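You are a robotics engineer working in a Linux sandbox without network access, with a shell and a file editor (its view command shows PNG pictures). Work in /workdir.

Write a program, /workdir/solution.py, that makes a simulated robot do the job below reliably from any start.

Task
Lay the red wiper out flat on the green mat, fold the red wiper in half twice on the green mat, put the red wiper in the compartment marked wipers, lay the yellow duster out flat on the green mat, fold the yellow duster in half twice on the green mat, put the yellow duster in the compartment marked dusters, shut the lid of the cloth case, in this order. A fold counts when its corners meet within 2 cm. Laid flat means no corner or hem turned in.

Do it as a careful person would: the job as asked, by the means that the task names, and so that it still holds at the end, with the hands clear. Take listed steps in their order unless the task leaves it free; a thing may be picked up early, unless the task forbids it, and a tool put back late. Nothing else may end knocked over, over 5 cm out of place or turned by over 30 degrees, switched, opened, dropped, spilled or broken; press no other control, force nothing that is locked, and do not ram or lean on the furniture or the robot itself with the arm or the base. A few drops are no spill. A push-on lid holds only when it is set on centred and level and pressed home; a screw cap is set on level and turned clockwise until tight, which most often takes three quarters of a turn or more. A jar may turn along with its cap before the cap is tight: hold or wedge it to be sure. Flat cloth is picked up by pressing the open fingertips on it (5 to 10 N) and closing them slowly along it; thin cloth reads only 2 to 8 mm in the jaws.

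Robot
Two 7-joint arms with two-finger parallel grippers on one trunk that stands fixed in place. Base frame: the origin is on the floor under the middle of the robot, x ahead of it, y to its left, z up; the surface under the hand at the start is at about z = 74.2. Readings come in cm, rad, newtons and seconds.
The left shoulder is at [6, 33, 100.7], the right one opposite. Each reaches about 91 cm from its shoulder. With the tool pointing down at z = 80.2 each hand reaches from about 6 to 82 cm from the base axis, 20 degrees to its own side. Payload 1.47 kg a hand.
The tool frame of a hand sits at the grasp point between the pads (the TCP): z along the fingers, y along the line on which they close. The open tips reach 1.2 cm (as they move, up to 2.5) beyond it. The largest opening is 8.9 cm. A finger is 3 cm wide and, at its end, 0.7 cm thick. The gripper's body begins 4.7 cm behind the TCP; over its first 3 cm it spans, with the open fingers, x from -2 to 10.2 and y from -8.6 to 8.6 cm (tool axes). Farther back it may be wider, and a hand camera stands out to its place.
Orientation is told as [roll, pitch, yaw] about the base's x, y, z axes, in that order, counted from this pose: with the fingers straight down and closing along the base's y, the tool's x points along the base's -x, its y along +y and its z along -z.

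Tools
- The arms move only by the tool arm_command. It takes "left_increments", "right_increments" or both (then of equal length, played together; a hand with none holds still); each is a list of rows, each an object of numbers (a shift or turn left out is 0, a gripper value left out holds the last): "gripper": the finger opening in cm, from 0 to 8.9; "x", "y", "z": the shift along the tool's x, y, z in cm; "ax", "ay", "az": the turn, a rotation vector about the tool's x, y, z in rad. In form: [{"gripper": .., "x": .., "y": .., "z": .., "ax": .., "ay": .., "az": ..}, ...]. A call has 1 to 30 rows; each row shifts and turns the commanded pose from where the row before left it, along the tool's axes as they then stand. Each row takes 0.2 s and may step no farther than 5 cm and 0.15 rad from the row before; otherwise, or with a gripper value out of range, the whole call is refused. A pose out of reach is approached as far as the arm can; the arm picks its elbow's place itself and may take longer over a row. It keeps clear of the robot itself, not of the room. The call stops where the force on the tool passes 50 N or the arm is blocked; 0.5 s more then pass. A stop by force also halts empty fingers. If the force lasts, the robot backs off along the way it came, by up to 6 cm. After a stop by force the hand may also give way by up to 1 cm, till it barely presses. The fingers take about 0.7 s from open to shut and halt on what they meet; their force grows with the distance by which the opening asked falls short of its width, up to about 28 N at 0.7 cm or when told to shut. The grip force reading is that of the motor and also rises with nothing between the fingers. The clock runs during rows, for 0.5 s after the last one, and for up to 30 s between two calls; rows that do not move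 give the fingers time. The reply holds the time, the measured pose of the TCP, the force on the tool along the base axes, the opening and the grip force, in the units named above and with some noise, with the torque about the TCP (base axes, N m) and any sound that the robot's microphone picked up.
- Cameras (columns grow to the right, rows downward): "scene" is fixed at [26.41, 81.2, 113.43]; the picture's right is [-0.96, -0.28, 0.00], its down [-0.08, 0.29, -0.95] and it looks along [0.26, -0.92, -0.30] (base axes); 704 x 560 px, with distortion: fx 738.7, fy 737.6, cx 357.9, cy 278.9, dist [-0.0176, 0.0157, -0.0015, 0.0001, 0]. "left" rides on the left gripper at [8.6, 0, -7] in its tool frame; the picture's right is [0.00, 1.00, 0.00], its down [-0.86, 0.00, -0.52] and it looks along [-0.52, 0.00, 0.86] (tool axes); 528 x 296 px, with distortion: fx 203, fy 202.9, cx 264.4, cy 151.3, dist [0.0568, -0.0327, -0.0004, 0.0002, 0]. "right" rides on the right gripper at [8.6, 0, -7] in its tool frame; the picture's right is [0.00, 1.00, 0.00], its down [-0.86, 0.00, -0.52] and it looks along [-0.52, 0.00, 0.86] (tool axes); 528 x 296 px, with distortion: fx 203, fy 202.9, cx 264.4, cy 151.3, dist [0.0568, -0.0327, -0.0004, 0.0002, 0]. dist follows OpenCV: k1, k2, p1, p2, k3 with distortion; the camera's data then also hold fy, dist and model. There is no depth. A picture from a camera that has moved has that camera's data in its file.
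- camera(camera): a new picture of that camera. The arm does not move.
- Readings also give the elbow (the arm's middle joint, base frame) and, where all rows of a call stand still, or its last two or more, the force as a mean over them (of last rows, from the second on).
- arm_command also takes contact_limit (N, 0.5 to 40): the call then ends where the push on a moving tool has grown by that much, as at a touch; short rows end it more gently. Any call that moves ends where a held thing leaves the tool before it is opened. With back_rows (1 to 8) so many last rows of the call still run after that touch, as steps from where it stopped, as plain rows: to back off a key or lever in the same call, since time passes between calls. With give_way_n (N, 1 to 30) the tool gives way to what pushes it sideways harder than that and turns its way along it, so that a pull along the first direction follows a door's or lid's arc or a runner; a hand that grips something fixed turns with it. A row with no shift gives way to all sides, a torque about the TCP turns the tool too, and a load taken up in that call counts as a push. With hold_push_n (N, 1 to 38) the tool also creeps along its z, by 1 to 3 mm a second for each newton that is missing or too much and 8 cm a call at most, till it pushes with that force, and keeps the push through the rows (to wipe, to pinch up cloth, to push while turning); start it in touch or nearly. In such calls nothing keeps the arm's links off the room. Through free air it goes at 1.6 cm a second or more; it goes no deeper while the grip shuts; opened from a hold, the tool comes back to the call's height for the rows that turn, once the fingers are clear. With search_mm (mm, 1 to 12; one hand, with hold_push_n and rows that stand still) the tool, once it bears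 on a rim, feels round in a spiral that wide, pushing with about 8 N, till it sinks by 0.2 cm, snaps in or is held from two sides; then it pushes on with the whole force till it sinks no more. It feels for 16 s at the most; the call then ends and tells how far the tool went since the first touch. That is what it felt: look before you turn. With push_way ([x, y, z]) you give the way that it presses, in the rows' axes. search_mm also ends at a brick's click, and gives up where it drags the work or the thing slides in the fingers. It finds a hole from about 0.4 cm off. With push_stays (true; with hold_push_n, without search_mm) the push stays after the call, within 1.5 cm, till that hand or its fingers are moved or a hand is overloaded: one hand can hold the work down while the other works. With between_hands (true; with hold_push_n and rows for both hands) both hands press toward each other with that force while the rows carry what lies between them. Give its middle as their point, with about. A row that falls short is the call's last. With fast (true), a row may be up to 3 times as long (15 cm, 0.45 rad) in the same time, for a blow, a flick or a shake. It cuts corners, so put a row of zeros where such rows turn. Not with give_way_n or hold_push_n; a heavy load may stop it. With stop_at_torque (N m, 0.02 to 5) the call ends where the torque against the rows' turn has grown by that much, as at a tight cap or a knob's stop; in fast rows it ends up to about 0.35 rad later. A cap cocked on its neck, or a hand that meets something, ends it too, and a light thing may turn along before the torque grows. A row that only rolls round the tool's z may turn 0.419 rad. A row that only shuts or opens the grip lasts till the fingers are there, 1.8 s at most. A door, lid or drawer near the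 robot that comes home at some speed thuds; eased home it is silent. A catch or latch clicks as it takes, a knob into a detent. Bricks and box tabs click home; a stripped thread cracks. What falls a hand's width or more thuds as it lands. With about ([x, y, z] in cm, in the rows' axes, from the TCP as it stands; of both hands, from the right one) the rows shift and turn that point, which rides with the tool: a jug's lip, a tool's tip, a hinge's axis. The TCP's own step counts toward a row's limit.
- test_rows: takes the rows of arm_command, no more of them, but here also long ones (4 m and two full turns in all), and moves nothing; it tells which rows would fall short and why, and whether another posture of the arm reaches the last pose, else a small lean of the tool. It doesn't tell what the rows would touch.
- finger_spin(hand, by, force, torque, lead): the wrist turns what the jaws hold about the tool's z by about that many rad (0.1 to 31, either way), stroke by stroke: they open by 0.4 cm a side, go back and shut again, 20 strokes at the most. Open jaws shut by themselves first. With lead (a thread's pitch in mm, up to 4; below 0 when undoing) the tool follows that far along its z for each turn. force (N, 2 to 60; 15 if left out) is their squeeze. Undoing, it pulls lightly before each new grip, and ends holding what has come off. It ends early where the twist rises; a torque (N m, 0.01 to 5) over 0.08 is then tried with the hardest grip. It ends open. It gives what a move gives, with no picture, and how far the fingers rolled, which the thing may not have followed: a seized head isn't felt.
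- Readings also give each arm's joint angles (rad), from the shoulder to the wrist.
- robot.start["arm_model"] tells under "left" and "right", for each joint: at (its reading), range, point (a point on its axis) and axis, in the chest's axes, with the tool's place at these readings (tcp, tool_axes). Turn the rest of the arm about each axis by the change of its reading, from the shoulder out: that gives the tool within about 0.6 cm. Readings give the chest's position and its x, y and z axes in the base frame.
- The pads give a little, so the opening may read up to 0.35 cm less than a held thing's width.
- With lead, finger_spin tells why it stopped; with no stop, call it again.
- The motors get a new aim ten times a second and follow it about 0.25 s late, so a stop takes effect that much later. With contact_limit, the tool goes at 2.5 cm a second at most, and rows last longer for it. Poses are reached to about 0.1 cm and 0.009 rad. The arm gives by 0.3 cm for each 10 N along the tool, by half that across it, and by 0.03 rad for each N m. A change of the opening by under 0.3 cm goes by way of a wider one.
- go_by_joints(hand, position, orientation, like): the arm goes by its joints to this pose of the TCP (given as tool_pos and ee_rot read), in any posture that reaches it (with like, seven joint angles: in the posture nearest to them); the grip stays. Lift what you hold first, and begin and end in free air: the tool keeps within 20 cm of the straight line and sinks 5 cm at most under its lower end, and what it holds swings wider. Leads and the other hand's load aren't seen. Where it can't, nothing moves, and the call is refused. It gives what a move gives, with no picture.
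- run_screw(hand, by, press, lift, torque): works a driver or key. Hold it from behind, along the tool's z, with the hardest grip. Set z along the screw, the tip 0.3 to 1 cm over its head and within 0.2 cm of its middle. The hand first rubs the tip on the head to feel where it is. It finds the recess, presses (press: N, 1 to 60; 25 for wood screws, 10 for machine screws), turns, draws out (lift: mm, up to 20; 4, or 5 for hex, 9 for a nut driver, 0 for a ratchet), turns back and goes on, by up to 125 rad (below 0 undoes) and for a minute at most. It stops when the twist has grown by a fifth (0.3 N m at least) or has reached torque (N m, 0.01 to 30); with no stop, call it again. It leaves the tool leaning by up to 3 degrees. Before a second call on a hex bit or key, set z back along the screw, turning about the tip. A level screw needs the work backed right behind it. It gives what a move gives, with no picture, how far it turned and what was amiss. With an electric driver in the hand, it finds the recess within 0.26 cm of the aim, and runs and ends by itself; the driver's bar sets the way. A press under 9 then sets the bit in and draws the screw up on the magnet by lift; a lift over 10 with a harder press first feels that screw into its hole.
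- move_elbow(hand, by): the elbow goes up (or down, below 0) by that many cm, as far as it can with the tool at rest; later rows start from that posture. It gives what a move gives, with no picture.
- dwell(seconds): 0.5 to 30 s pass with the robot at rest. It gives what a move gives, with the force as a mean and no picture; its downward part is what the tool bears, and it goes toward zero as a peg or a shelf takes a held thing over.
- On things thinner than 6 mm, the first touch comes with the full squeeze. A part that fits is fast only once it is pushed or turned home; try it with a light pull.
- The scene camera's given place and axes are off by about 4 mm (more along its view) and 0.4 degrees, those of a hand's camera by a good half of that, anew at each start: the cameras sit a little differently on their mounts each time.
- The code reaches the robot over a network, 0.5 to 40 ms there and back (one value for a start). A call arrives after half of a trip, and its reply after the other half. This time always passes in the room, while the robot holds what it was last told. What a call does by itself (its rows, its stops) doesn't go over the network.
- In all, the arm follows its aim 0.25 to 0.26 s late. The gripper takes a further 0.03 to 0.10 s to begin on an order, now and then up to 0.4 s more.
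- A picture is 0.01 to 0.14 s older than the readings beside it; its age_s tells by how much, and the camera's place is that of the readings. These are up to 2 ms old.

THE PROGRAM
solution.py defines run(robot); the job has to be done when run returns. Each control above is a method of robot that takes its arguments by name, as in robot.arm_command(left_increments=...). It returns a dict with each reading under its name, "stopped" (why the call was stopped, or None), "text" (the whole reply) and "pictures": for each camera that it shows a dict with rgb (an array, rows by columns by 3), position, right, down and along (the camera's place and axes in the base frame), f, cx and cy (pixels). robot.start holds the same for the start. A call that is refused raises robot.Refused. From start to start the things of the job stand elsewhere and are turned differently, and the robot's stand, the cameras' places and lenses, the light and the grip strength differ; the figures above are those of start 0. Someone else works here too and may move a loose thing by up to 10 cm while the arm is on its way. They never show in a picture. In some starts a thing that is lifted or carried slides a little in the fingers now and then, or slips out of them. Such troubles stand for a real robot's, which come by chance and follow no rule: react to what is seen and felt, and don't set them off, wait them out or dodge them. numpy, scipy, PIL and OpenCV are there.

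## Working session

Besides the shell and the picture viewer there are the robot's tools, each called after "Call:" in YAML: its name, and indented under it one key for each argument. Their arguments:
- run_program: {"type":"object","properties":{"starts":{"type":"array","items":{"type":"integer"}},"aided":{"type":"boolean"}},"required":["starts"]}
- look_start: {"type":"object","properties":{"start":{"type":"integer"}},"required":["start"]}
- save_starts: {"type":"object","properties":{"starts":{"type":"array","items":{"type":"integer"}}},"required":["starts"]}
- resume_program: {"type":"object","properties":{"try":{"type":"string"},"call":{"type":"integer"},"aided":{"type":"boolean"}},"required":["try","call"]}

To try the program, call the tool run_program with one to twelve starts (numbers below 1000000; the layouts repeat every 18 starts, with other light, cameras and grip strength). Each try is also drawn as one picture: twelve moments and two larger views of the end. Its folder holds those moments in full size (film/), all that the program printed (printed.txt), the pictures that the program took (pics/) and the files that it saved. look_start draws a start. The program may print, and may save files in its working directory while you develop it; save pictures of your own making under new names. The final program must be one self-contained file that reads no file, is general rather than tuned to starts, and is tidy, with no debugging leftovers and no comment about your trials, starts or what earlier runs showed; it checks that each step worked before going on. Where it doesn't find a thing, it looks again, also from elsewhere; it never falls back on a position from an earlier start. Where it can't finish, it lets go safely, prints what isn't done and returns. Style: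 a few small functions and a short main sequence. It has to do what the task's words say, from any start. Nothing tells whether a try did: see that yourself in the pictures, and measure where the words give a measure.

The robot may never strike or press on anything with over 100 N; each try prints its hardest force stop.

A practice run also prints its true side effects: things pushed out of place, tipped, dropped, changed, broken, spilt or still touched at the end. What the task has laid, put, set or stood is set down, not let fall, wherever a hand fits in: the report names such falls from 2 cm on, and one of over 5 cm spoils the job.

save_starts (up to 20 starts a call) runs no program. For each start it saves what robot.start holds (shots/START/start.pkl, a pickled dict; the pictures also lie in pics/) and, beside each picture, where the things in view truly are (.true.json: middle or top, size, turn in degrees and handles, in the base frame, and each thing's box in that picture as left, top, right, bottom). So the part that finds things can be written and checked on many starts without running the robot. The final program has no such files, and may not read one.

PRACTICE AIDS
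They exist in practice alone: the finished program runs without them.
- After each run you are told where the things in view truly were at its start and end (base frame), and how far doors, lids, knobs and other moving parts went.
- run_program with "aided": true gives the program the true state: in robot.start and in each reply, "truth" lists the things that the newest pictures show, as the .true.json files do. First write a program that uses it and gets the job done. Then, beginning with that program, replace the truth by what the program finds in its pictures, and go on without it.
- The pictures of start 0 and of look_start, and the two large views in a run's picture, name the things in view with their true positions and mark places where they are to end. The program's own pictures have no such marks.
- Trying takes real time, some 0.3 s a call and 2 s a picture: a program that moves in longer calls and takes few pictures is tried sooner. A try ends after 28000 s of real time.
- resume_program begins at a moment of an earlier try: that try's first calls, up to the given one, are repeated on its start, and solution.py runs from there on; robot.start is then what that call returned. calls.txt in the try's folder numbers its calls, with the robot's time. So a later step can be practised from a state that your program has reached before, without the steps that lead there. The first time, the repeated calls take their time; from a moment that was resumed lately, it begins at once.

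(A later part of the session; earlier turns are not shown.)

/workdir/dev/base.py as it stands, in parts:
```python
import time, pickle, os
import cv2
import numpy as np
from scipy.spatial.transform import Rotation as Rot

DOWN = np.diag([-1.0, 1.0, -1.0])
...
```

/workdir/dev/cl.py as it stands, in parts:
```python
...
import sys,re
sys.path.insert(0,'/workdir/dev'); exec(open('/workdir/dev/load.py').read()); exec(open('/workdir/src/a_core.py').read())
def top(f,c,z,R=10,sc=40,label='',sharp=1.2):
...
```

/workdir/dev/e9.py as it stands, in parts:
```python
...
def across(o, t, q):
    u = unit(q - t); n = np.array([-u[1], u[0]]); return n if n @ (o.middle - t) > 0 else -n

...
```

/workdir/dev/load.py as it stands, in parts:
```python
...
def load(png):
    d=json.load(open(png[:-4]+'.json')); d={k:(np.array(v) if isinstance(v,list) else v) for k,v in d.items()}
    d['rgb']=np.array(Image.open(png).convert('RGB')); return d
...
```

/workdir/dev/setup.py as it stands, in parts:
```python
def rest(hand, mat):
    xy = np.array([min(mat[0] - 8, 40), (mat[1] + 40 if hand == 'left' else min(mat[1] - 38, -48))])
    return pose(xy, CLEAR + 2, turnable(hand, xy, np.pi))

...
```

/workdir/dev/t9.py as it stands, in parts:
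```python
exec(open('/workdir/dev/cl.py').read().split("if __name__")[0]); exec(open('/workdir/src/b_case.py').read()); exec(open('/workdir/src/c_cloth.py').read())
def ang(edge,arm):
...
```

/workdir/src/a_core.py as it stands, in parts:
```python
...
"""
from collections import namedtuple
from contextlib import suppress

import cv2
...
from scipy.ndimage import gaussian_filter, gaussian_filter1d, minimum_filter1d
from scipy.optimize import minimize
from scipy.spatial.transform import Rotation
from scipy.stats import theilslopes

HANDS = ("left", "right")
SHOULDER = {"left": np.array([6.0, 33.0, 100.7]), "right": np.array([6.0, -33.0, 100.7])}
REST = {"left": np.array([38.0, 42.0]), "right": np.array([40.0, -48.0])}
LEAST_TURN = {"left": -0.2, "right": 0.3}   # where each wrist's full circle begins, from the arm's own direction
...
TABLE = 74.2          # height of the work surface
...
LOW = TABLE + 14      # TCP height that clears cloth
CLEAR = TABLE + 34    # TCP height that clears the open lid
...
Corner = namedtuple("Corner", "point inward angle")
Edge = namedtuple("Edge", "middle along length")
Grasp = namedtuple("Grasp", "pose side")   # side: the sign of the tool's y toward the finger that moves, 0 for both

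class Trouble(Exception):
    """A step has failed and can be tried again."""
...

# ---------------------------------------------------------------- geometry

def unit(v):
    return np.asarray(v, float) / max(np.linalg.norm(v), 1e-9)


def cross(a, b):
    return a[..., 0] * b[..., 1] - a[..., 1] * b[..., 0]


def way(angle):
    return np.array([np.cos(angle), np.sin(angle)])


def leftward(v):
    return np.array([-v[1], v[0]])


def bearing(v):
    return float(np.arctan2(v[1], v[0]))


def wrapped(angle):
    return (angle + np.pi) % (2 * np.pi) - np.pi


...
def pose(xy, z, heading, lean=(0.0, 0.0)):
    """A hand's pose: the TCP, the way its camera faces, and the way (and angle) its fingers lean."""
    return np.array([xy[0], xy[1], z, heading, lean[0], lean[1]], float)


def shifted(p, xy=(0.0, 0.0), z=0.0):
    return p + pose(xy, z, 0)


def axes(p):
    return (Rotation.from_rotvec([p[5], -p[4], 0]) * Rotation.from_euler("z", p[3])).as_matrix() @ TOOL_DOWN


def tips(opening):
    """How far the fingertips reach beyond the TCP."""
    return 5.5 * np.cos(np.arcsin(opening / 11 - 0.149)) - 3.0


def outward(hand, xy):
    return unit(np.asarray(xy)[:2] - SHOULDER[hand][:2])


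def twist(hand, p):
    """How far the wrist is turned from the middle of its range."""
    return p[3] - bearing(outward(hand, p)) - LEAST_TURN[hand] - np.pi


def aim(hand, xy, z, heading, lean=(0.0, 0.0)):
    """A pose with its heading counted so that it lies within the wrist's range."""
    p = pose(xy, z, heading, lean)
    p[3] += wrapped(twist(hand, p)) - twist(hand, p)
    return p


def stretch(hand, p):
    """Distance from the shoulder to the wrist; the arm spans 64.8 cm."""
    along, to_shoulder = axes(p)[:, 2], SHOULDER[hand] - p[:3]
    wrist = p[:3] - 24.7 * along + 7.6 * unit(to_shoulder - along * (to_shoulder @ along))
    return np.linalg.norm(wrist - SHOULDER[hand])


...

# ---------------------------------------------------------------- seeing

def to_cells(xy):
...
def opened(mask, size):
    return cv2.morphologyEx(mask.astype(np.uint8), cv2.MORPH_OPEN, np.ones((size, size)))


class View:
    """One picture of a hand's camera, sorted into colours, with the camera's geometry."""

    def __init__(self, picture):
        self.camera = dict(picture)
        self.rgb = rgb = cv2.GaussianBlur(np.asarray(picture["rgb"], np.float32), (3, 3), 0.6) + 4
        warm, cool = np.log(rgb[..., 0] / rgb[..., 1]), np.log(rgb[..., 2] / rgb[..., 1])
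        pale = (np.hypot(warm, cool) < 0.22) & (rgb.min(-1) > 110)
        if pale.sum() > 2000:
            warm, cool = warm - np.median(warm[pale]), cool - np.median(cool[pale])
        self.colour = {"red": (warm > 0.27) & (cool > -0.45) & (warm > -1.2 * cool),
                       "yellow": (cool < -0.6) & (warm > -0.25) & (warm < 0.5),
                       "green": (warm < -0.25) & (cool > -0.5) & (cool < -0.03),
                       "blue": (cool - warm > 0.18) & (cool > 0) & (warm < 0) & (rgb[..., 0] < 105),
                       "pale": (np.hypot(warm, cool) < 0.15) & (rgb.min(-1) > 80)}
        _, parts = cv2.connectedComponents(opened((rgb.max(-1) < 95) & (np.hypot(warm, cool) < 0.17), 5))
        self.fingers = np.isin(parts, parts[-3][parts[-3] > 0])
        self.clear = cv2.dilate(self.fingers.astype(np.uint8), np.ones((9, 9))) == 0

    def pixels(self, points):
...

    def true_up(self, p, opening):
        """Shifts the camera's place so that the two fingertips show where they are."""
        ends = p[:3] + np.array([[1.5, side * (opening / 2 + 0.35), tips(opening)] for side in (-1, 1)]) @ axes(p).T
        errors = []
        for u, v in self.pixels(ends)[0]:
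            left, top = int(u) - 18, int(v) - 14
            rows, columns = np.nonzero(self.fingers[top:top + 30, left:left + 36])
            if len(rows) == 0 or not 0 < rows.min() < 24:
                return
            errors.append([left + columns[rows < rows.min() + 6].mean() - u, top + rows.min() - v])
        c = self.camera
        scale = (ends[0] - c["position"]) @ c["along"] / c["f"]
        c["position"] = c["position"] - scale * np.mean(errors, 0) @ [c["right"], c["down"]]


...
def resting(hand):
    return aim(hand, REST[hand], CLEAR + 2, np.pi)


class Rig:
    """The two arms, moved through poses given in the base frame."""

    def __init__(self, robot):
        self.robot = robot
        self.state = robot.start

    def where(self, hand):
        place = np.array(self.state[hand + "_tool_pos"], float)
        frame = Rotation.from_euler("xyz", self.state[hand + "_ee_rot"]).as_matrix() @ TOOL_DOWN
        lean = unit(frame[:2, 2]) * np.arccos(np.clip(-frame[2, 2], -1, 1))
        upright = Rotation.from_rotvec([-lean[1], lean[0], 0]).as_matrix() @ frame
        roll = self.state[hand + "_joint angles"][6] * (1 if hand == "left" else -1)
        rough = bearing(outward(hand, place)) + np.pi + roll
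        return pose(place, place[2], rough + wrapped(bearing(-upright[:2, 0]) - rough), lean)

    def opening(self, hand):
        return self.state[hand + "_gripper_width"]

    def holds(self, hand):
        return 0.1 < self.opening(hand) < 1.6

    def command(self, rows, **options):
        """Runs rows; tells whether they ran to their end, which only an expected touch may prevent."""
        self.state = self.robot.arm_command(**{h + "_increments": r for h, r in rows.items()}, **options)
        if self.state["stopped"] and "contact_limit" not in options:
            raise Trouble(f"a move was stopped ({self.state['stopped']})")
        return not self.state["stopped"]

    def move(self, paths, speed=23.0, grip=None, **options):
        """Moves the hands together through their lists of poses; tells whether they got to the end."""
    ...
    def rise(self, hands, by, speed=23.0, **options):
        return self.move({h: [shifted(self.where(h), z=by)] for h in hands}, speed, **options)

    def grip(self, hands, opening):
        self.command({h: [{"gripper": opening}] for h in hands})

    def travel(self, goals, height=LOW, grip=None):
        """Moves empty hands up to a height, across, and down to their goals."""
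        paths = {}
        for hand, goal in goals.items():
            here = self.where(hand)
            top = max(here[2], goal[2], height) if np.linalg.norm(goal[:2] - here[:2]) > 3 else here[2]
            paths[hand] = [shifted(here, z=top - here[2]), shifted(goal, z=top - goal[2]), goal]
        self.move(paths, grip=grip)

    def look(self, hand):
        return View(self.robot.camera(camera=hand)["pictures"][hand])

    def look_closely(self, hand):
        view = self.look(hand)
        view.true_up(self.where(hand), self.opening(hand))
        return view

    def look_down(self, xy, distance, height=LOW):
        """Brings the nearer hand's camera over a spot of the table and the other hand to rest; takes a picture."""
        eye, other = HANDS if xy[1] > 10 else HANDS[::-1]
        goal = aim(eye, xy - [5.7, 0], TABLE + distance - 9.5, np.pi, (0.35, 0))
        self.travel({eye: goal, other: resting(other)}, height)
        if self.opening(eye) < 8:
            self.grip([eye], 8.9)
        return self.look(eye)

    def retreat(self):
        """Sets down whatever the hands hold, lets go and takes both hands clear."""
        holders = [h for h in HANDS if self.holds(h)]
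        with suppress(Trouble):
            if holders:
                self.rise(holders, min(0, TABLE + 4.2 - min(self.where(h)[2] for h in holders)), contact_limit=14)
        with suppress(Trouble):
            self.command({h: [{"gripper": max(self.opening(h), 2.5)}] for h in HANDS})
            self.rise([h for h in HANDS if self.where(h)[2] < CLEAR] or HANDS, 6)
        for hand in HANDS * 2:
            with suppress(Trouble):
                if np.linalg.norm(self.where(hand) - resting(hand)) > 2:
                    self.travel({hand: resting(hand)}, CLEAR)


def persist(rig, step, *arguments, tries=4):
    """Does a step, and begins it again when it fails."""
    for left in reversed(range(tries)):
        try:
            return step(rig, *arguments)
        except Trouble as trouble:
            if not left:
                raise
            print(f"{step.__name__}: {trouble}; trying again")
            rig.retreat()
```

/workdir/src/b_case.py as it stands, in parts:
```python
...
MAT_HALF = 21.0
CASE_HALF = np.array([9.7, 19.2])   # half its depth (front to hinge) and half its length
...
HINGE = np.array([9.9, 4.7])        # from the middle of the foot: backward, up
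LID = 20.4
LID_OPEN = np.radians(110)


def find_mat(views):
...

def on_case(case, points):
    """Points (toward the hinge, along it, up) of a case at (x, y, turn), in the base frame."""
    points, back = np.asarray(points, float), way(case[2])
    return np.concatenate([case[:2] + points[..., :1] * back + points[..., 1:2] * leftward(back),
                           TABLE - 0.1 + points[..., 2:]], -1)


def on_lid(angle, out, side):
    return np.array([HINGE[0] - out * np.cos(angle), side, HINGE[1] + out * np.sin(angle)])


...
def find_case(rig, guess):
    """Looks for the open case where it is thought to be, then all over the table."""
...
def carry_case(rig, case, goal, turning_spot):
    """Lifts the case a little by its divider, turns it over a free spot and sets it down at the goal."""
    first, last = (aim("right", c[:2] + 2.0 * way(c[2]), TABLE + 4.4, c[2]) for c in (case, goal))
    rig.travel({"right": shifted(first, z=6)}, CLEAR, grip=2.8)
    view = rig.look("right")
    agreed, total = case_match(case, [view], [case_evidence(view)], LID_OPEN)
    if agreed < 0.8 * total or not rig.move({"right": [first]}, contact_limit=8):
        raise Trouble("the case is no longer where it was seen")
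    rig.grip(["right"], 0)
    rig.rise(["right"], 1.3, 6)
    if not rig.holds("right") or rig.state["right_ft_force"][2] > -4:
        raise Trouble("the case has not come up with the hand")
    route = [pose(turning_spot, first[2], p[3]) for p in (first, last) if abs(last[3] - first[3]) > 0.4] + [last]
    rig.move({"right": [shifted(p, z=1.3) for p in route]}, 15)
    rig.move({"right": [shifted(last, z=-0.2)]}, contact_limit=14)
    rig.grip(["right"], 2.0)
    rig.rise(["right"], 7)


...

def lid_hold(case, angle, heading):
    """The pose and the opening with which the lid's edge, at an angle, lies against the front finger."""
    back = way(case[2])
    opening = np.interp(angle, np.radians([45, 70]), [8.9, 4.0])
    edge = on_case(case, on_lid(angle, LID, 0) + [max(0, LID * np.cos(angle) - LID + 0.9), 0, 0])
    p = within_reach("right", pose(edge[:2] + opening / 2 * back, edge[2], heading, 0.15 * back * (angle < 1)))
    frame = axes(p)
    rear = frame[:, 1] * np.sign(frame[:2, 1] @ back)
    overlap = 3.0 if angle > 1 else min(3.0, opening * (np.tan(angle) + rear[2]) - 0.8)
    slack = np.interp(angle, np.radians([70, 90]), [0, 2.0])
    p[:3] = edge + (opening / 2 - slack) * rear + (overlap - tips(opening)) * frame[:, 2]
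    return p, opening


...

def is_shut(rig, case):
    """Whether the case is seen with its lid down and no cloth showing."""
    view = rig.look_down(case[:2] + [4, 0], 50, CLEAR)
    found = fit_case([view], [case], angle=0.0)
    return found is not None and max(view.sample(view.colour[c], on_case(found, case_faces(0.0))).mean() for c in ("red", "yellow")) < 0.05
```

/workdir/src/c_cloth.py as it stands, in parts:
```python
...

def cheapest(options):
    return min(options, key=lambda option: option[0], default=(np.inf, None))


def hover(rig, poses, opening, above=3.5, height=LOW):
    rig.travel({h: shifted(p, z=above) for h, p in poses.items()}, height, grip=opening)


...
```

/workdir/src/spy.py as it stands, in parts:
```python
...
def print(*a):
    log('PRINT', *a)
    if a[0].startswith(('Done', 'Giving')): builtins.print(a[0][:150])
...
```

```bash
cd /workdir; mkdir -p old; cp -r src old/src022; python3 - <<'E'
import re
s=open('src/a_core.py').read()
def rep(a,b):
    global s
    assert s.count(a)==1,(s.count(a),a); s=s.replace(a,b)
def between(a,b,new):
    global s
    i=s.index(a); j=s.index(b,i); s=s[:i]+new+s[j:]
rep('''from collections import namedtuple
from contextlib import suppress
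''','''import time
from collections import namedtuple
from contextlib import suppress
from itertools import product
''')
rep('from scipy.optimize import minimize\n','from scipy.optimize import least_squares, minimize\n')
rep('from scipy.stats import theilslopes\n','')
rep('REST = {"left": np.array([38.0, 42.0]), "right": np.array([40.0, -48.0])}','REST = {"left": np.array([48.0, 50.0]), "right": np.array([48.0, -52.0])}')
rep('Edge = namedtuple("Edge", "middle along length")\n','')
rep('''def tips(opening):''','''def pose_of(place, frame, rough_heading):
    """The pose with these tool axes, its heading counted so that it lies near a rough one."""
    lean = unit(frame[:2, 2]) * np.arccos(np.clip(-frame[2, 2], -1, 1))
    upright = Rotation.from_rotvec([-lean[1], lean[0], 0]).as_matrix() @ frame
    return pose(place, place[2], rough_heading + wrapped(bearing(-upright[:2, 0]) - rough_heading), lean)


def tips(opening):''')
rep('''# ---------------------------------------------------------------- seeing
''','''def cheapest(options):
    """The (cost, choice) with the least cost."""
    return min(options, key=lambda option: option[0], default=(np.inf, None))


# ---------------------------------------------------------------- seeing
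''')
rep('''class View:
''','''def remounted(camera, error):
    """A camera's data after a small turn about its own axes and a shift along them."""
    names = ("right", "down", "along")
    frame = np.array([camera[name] for name in names])
    turned = Rotation.from_rotvec(error[:3]).as_matrix().T @ frame
    return {**camera, **dict(zip(names, turned)), "position": camera["position"] + error[3:] @ frame}


def on_plane(camera, pixels, z):
    """The points of the level plane at height z that show at these pixels."""
    lens = np.array([[camera["f"], 0, camera["cx"]], [0, camera["fy"], camera["cy"]], [0, 0, 1]])
    rays = cv2.undistortPoints(np.float64(pixels)[:, None], lens, np.float64(camera["dist"]))[:, 0]
    rays = rays @ [camera["right"], camera["down"]] + camera["along"]
    return camera["position"][:2] + rays[:, :2] * (z - camera["position"][2]) / np.minimum(rays[:, 2:], -0.05)


class View:
''')
rep('''        self.fingers = np.isin(parts, parts[-3][parts[-3] > 0])
        self.clear = cv2.dilate(self.fingers.astype(np.uint8), np.ones((9, 9))) == 0
''','''        self.clear = ~grown(np.isin(parts, parts[-3][parts[-3] > 0]), 9)   # not hidden by the fingers
''')
rep('''def remounted(''','''def grown(mask, size):
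    return cv2.dilate(mask.astype(np.uint8), np.ones((size, size))) > 0


def remounted(''')
between('    def true_up(','\n# ------','')
rep('''class Rig:
''','''def route(here, goal, height):
    """The poses by which a hand gets to a goal, keeping above a height on its way across."""
    floor = max(height, goal[2]) if np.linalg.norm(goal[:2] - here[:2]) > 3 else goal[2]
    return [shifted(here, z=max(floor - here[2], 0)), shifted(goal, z=floor - goal[2]), goal]


class Rig:
''')
rep('''        self.state = robot.start

''','''        self.state = robot.start
        self.mounts = {h: np.zeros(6) for h in HANDS}   # how each camera sits, against its given place

''')
between('        lean = unit(frame[:2, 2]) * np.arccos(np.clip(-frame[2, 2], -1, 1))\n        upright','    def opening','''        roll = self.state[hand + "_joint angles"][6] * (1 if hand == "left" else -1)
        return pose_of(place, frame, bearing(outward(hand, place)) + np.pi + roll)

''')
between('    def travel(','def persist(','''    def travel(self, goals, height=LOW, grip=None):
        """Moves hands to their goals, keeping above a height. A hand that has no goal and holds nothing goes to rest."""
        idle = {h: resting(h) for h in HANDS if not self.holds(h)}
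        self.move({h: route(self.where(h), goal, height) for h, goal in {**idle, **goals}.items()}, grip=grip)

    def look(self, hand):
        time.sleep(0.3)
        return View(remounted(self.robot.camera(camera=hand)["pictures"][hand], self.mounts[hand]))

    def look_down(self, xy, distance, height=LOW, heading=np.pi):
        """Brings a hand's camera over a spot of the table and takes a picture."""
        eye = "left" if xy[1] > 16 else "right"
        self.travel({eye: aim(eye, xy + 5.7 * way(heading), TABLE + distance - 9.5, heading, -0.35 * way(heading))}, height)
        if self.opening(eye) < 8:
            self.grip([eye], 8.9)
        return self.look(eye)

    def straighten(self, hand):
        """Brings a resting arm whose shoulder has wound itself up back to the plain elbow-up posture."""
        joints = self.state[hand + "_joint angles"]
        if joints[1] < 0 or abs(joints[0]) > 2.2:
            with suppress(self.robot.Refused):
                self.state = self.robot.go_by_joints(hand=hand, position=self.state[hand + "_tool_pos"],
                                                     orientation=self.state[hand + "_ee_rot"], like=[0, 0.3, 0, 1.5, 0, 1.3, joints[6]])

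    def retreat(self):
        """Sets down whatever the hands hold, lets go and takes both hands to rest."""
        holders = [h for h in HANDS if self.holds(h)]
        with suppress(Trouble):
            if holders:
                self.rise(holders, min(0, TABLE + 4.2 - min(self.where(h)[2] for h in holders)), contact_limit=14)
        with suppress(Trouble):
            self.command({h: [{"gripper": float(np.clip(self.opening(h), 2.5, 8.9))}] for h in HANDS})
        for hand in sorted(HANDS, key=lambda h: -self.where(h)[2]) * 2:
            with suppress(Trouble):
                if np.linalg.norm(self.where(hand) - resting(hand)) > 2:
                    self.move({hand: route(self.where(hand), resting(hand), CLEAR)})
                self.straighten(hand)


''')
open('src/a_core.py','w').write(s)

s=open('src/b_case.py').read()
rep('LID = 20.4\n','LID = 20.9\n')
rep('LID_OPEN = np.radians(110)\n','LID_OPEN = np.radians(110)\nFORK = 4.5                          # the opening with which the fingers straddle the lid\n')
rep('''def on_case(''','''def mat_border(view, mat):
    """The picture's points where the mat meets the bare table."""
    green, near_table = opened(view.colour["green"], 3), grown(view.colour["pale"], 7) & view.clear
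    steps = [np.argwhere((np.diff(green, axis=a) != 0) & np.delete(near_table, 0, a)) + 0.5 * np.eye(2)[a] for a in (0, 1)]
    pixels = np.vstack(steps)[:, ::-1]
    pixels = pixels[np.abs(pixels[:, 0] - view.camera["cx"]) < 0.9 * view.camera["f"]]
    return pixels[np.abs(np.abs(on_plane(view.camera, pixels, TABLE) - mat).max(1) - MAT_HALF) < 1.5]


def calibrate(rig, mat):
    """Finds how the right camera really sits on its hand, from pictures of the mat taken with the hand turned three ways."""
    rig.mounts["right"] = np.zeros(6)
    views = [rig.look_down(mat + [0, side], 44, CLEAR, turn) for side, turn in
             ((min(-10, -16 - mat[1]), 1.9), (-2, np.pi), (min(8, 5 - mat[1]), 4.7))]
    borders = [(v.camera, mat_border(v, mat)) for v in views]
    if min(len(pixels) for _, pixels in borders) < 150:
        raise Trouble("too little of the mat is to be seen")

    def misfit(x):
        points = np.vstack([on_plane(remounted(camera, x[:6]), pixels, TABLE) for camera, pixels in borders]) - x[6:8]
        off = np.abs(points @ np.column_stack([way(x[10]), leftward(way(x[10]))])) - x[8:10]
        return np.r_[off.max(1), 20 * x[:3], 0.3 * x[3:6]]

    rig.mounts["right"] = least_squares(misfit, np.r_[np.zeros(6), mat, MAT_HALF, MAT_HALF, 0], loss="soft_l1", f_scale=0.15).x[:6]


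def on_case(''')
i=s.index('def lid_hold('); j=s.index('def is_shut(')
s=s[:i]+'''def lid_path(case, side, slant, flip):
    """The poses by which the open fingers straddle the lid's front edge (side 0) or a side edge, and lead it down."""
    path = []
    for angle in np.linspace(LID_OPEN, 0.14, 22):
        out, under = np.array([-np.cos(angle), 0, np.sin(angle)]), np.array([-np.sin(angle), 0, -np.cos(angle)])
        spot = on_lid(angle, LID - 3 * abs(side), side * CASE_HALF[1])
        finger = unit([slant, -side, -1] if side else [np.interp(angle, [0.3, 1.57], [0.9, 0]), slant, -1])
        jaw = flip * unit(np.cross(out if side else [0, 1, 0], finger))
        spot -= np.interp(angle, [1.2, 1.57], [FORK / 2, 0]) * jaw * np.sign(jaw @ under)
        spot += (np.interp(angle, [0, 1.2], [1.4, 2.5]) - tips(FORK)) * finger
        place, frame = on_case(case, spot), Rotation.from_euler("z", case[2]).apply([np.cross(jaw, finger), jaw, finger]).T
        path.append(pose_of(place, frame, bearing(outward("right", place)) + LEAST_TURN["right"] + np.pi))
    back, away = -6 * axes(path[0])[:, 2], 3.5 * (side * leftward(way(case[2])) if side else -way(case[2]))
    return [shifted(path[0], back[:2], back[2]), *path, shifted(path[-1], away, -2.0)]


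def awkwardness(mat, path):
    """How near a path takes the right arm to its limits, and the hand to the table or the wall behind it."""
    hull = np.array([p[:3] + np.array([[11, 0, -7], [0, 7.5, -6], [0, -7.5, -6], [0, 0, -30]]) @ axes(p).T for p in path])
    spans, turn = [stretch("right", p) for p in path], max(abs(twist("right", p)) for p in path)
    excess = [max(spans) - 61, 30 - min(spans), 10 * (turn - 2.4), TABLE + 2.5 - hull[..., 2].min(), hull[..., 0].max() - mat[0] - 31]
    return np.maximum(excess, 0).sum() + 0.3 * turn


def shut_lid(rig, mat, case):
    """Leads the lid down between the open fingers, and checks that the case is shut."""
    paths = [(lid_path(case, side, slant, flip), 0.5 * abs(side) + abs(slant))
             for side, slant, flip in product((0, 1, -1), (0, 0.5, -0.5, 1, -1), (1, -1))]
    path = cheapest([(cost + awkwardness(mat, path), path) for path, cost in paths])[1]
    rig.travel({"right": path[0]}, CLEAR, grip=FORK)
    if rig.move({"right": path[1:2]}, contact_limit=6):
        rig.move({"right": path[2:]}, contact_limit=14)
    back = -6 * axes(rig.where("right"))[:, 2]
    rig.move({"right": [shifted(rig.where("right"), back[:2], back[2])]}, 8)
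    if not is_shut(rig, case):
        case[:] = find_case(rig, case)
        raise Trouble("the lid is not shut")


'''+s[j:]
rep('''    rig.travel({"right": shifted(first, z=6)}, CLEAR, grip=2.8)
''','''    rig.travel({"right": shifted(first, z=6)}, CLEAR, grip=2.8)
''')
rep('''    route = [pose(turning_spot''','''    stops = [pose(turning_spot''')
rep('for p in route]','for p in stops]')
open('src/b_case.py','w').write(s)
E
cat > dev/t7.py <<'E'
import json,glob,sys
exec(open('src/a_core.py').read()); exec(open('src/b_case.py').read())
def cases():
    for s in range(18):
        c=None; m=np.array([50.,0])
        for f in glob.glob(f'shots/{s}/**/*.true.json',recursive=True):
            for t in json.load(open(f))['things']:
                if t['name']=='green mat': m=np.array(t['top'][:2])
                if t['name']=='cloth case': c=np.array([*t['centre'][:2],np.radians(t['yaw'])])
                if t['name']=='cloth case lid' and c is None:
                    back=np.array(t['handles'][0][:2])-t['pivot'][:2]; c=np.array([*(t['pivot'][:2]-9.9*unit(back)),bearing(back)])
        yield s,m,c
if __name__=='__main__':
  for s,m,c in cases():
    c[:2]-=1.5*outward('right',c); t=time.time()
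    O=sorted((0.5*abs(side)+abs(slant)+awkwardness(m,P),side,slant,flip,max(stretch('right',p) for p in P),min(stretch('right',p) for p in P),max(abs(twist('right',p)) for p in P)) for side,slant,flip in product((0,1,-1),(0,.5,-.5,1,-1),(1,-1)) for P in [lid_path(c,side,slant,flip)])
    print(s,m,np.round(c[:2]),round(np.degrees(c[2])),np.round(O[0],1),np.round(O[1],1),round(time.time()-t,1))
E
python3 dev/t7.py
```

```text
0 [ 58.7 -14. ] [ 62. -26.] 113 [ 0.6  0.  -0.5  1.  55.6 39.7  0.3] [ 1.1  0.  -1.   1.  49.5 30.5  0.3] 0.2
1 [53.8 -9. ] [ 41. -40.] -8 [ 0.9  1.   0.   1.  60.6 37.6  1.4] [ 1.5  1.   0.5  1.  50.9 31.2  1.8] 0.2
2 [43.8 11. ] [ 51. -31.] -106 [ 0.3  0.   0.  -1.  54.9 41.9  0.9] [ 0.7  0.   0.5 -1.  47.5 30.2  0.7] 0.2
3 [ 43.8 -14. ] [ 43. -22.] -28 [ 2.1  0.  -0.5 -1.  59.5 28.7  0.7] [ 2.3 -1.  -1.   1.  58.8 29.7  1.6] 0.2
4 [53.8 -9. ] [ 66. -35.] -155 [ 1.2 -1.   0.  -1.  54.3 33.1  2.2] [ 5.8 -1.   0.5 -1.  63.1 41.4  2.6] 0.2
5 [ 58.8 -14. ] [ 65. -20.] 20 [ 2.2  1.   1.   1.  59.4 36.9  2.2] [ 7.   1.   0.5  1.  66.4 43.1  2. ] 0.2
6 [ 58.8 -14. ] [ 67. -21.] 144 [ 1.4  1.   0.5 -1.  51.5 30.1  1.4] [ 2.   1.   1.  -1.  58.7 36.4  1.6] 0.2
7 [48.8 -4. ] [ 57. -40.] 154 [ 1.1  1.   0.  -1.  54.1 35.1  2. ] [ 2.8 -1.  -1.   1.  59.  46.5  2.5] 0.2
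8 [48.8 -9. ] [ 44. -27.] 5 [ 1.5  1.   0.5  1.  56.5 37.1  1.7] [ 1.9 -1.   0.5  1.  52.5 31.9  2.4] 0.3
9 [ 58.8 -14. ] [ 73. -23.] -167 [ 2.  -1.  -1.  -1.  60.5 39.8  1.8] [ 6.6 -1.  -1.   1.  60.5 39.8  2.8] 0.3
10 [53.7 -4. ] [ 49. -11.] 29 [ 1.5  1.   0.5  1.  60.8 39.1  1.8] [ 2.1  1.   1.   1.  52.7 33.1  2. ] 0.3
11 [48.8 -4. ] [ 56. -45.] 86 [ 0.1  0.   0.   1.  57.1 49.4  0.5] [ 0.6  0.  -0.5  1.  48.9 37.6  0.5] 0.3
12 [48.8 -4. ] [ 61. -31.] 172 [ 1.1  1.   0.  -1.  60.9 41.9  2.1] [ 1.5  1.  -0.5 -1.  52.5 33.9  1.6] 0.3
13 [58.8 -4. ] [ 60. -39.] 7 [ 1.6  1.   0.5  1.  58.9 35.3  2. ] [ 2.9  1.   1.   1.  51.9 29.2  2.2] 0.3
14 [53.7  1. ] [ 63. -42.] 72 [ 0.7  0.  -0.5  1.  48.7 41.6  0.7] [ 1.   0.   0.   1.  61.8 51.8  0.7] 0.3
15 [50.  0.] [ 54. -24.] 174 [ 1.1  1.   0.  -1.  52.5 34.3  2. ] [ 1.7  1.   0.5 -1.  60.9 41.2  2.4] 0.3
16 [ 58.8 -14. ] [ 58. -21.] -70 [ 0.1  0.   0.  -1.  58.  48.8  0.4] [ 0.6  0.   0.5 -1.  44.9 38.3  0.3] 0.3
17 [ 58.8 -14. ] [ 62. -31.] -133 [ 2.2 -1.   1.  -1.  55.2 32.9  2.3] [ 4.8 -1.   0.5 -1.  48.  26.8  2.1] 0.3
```

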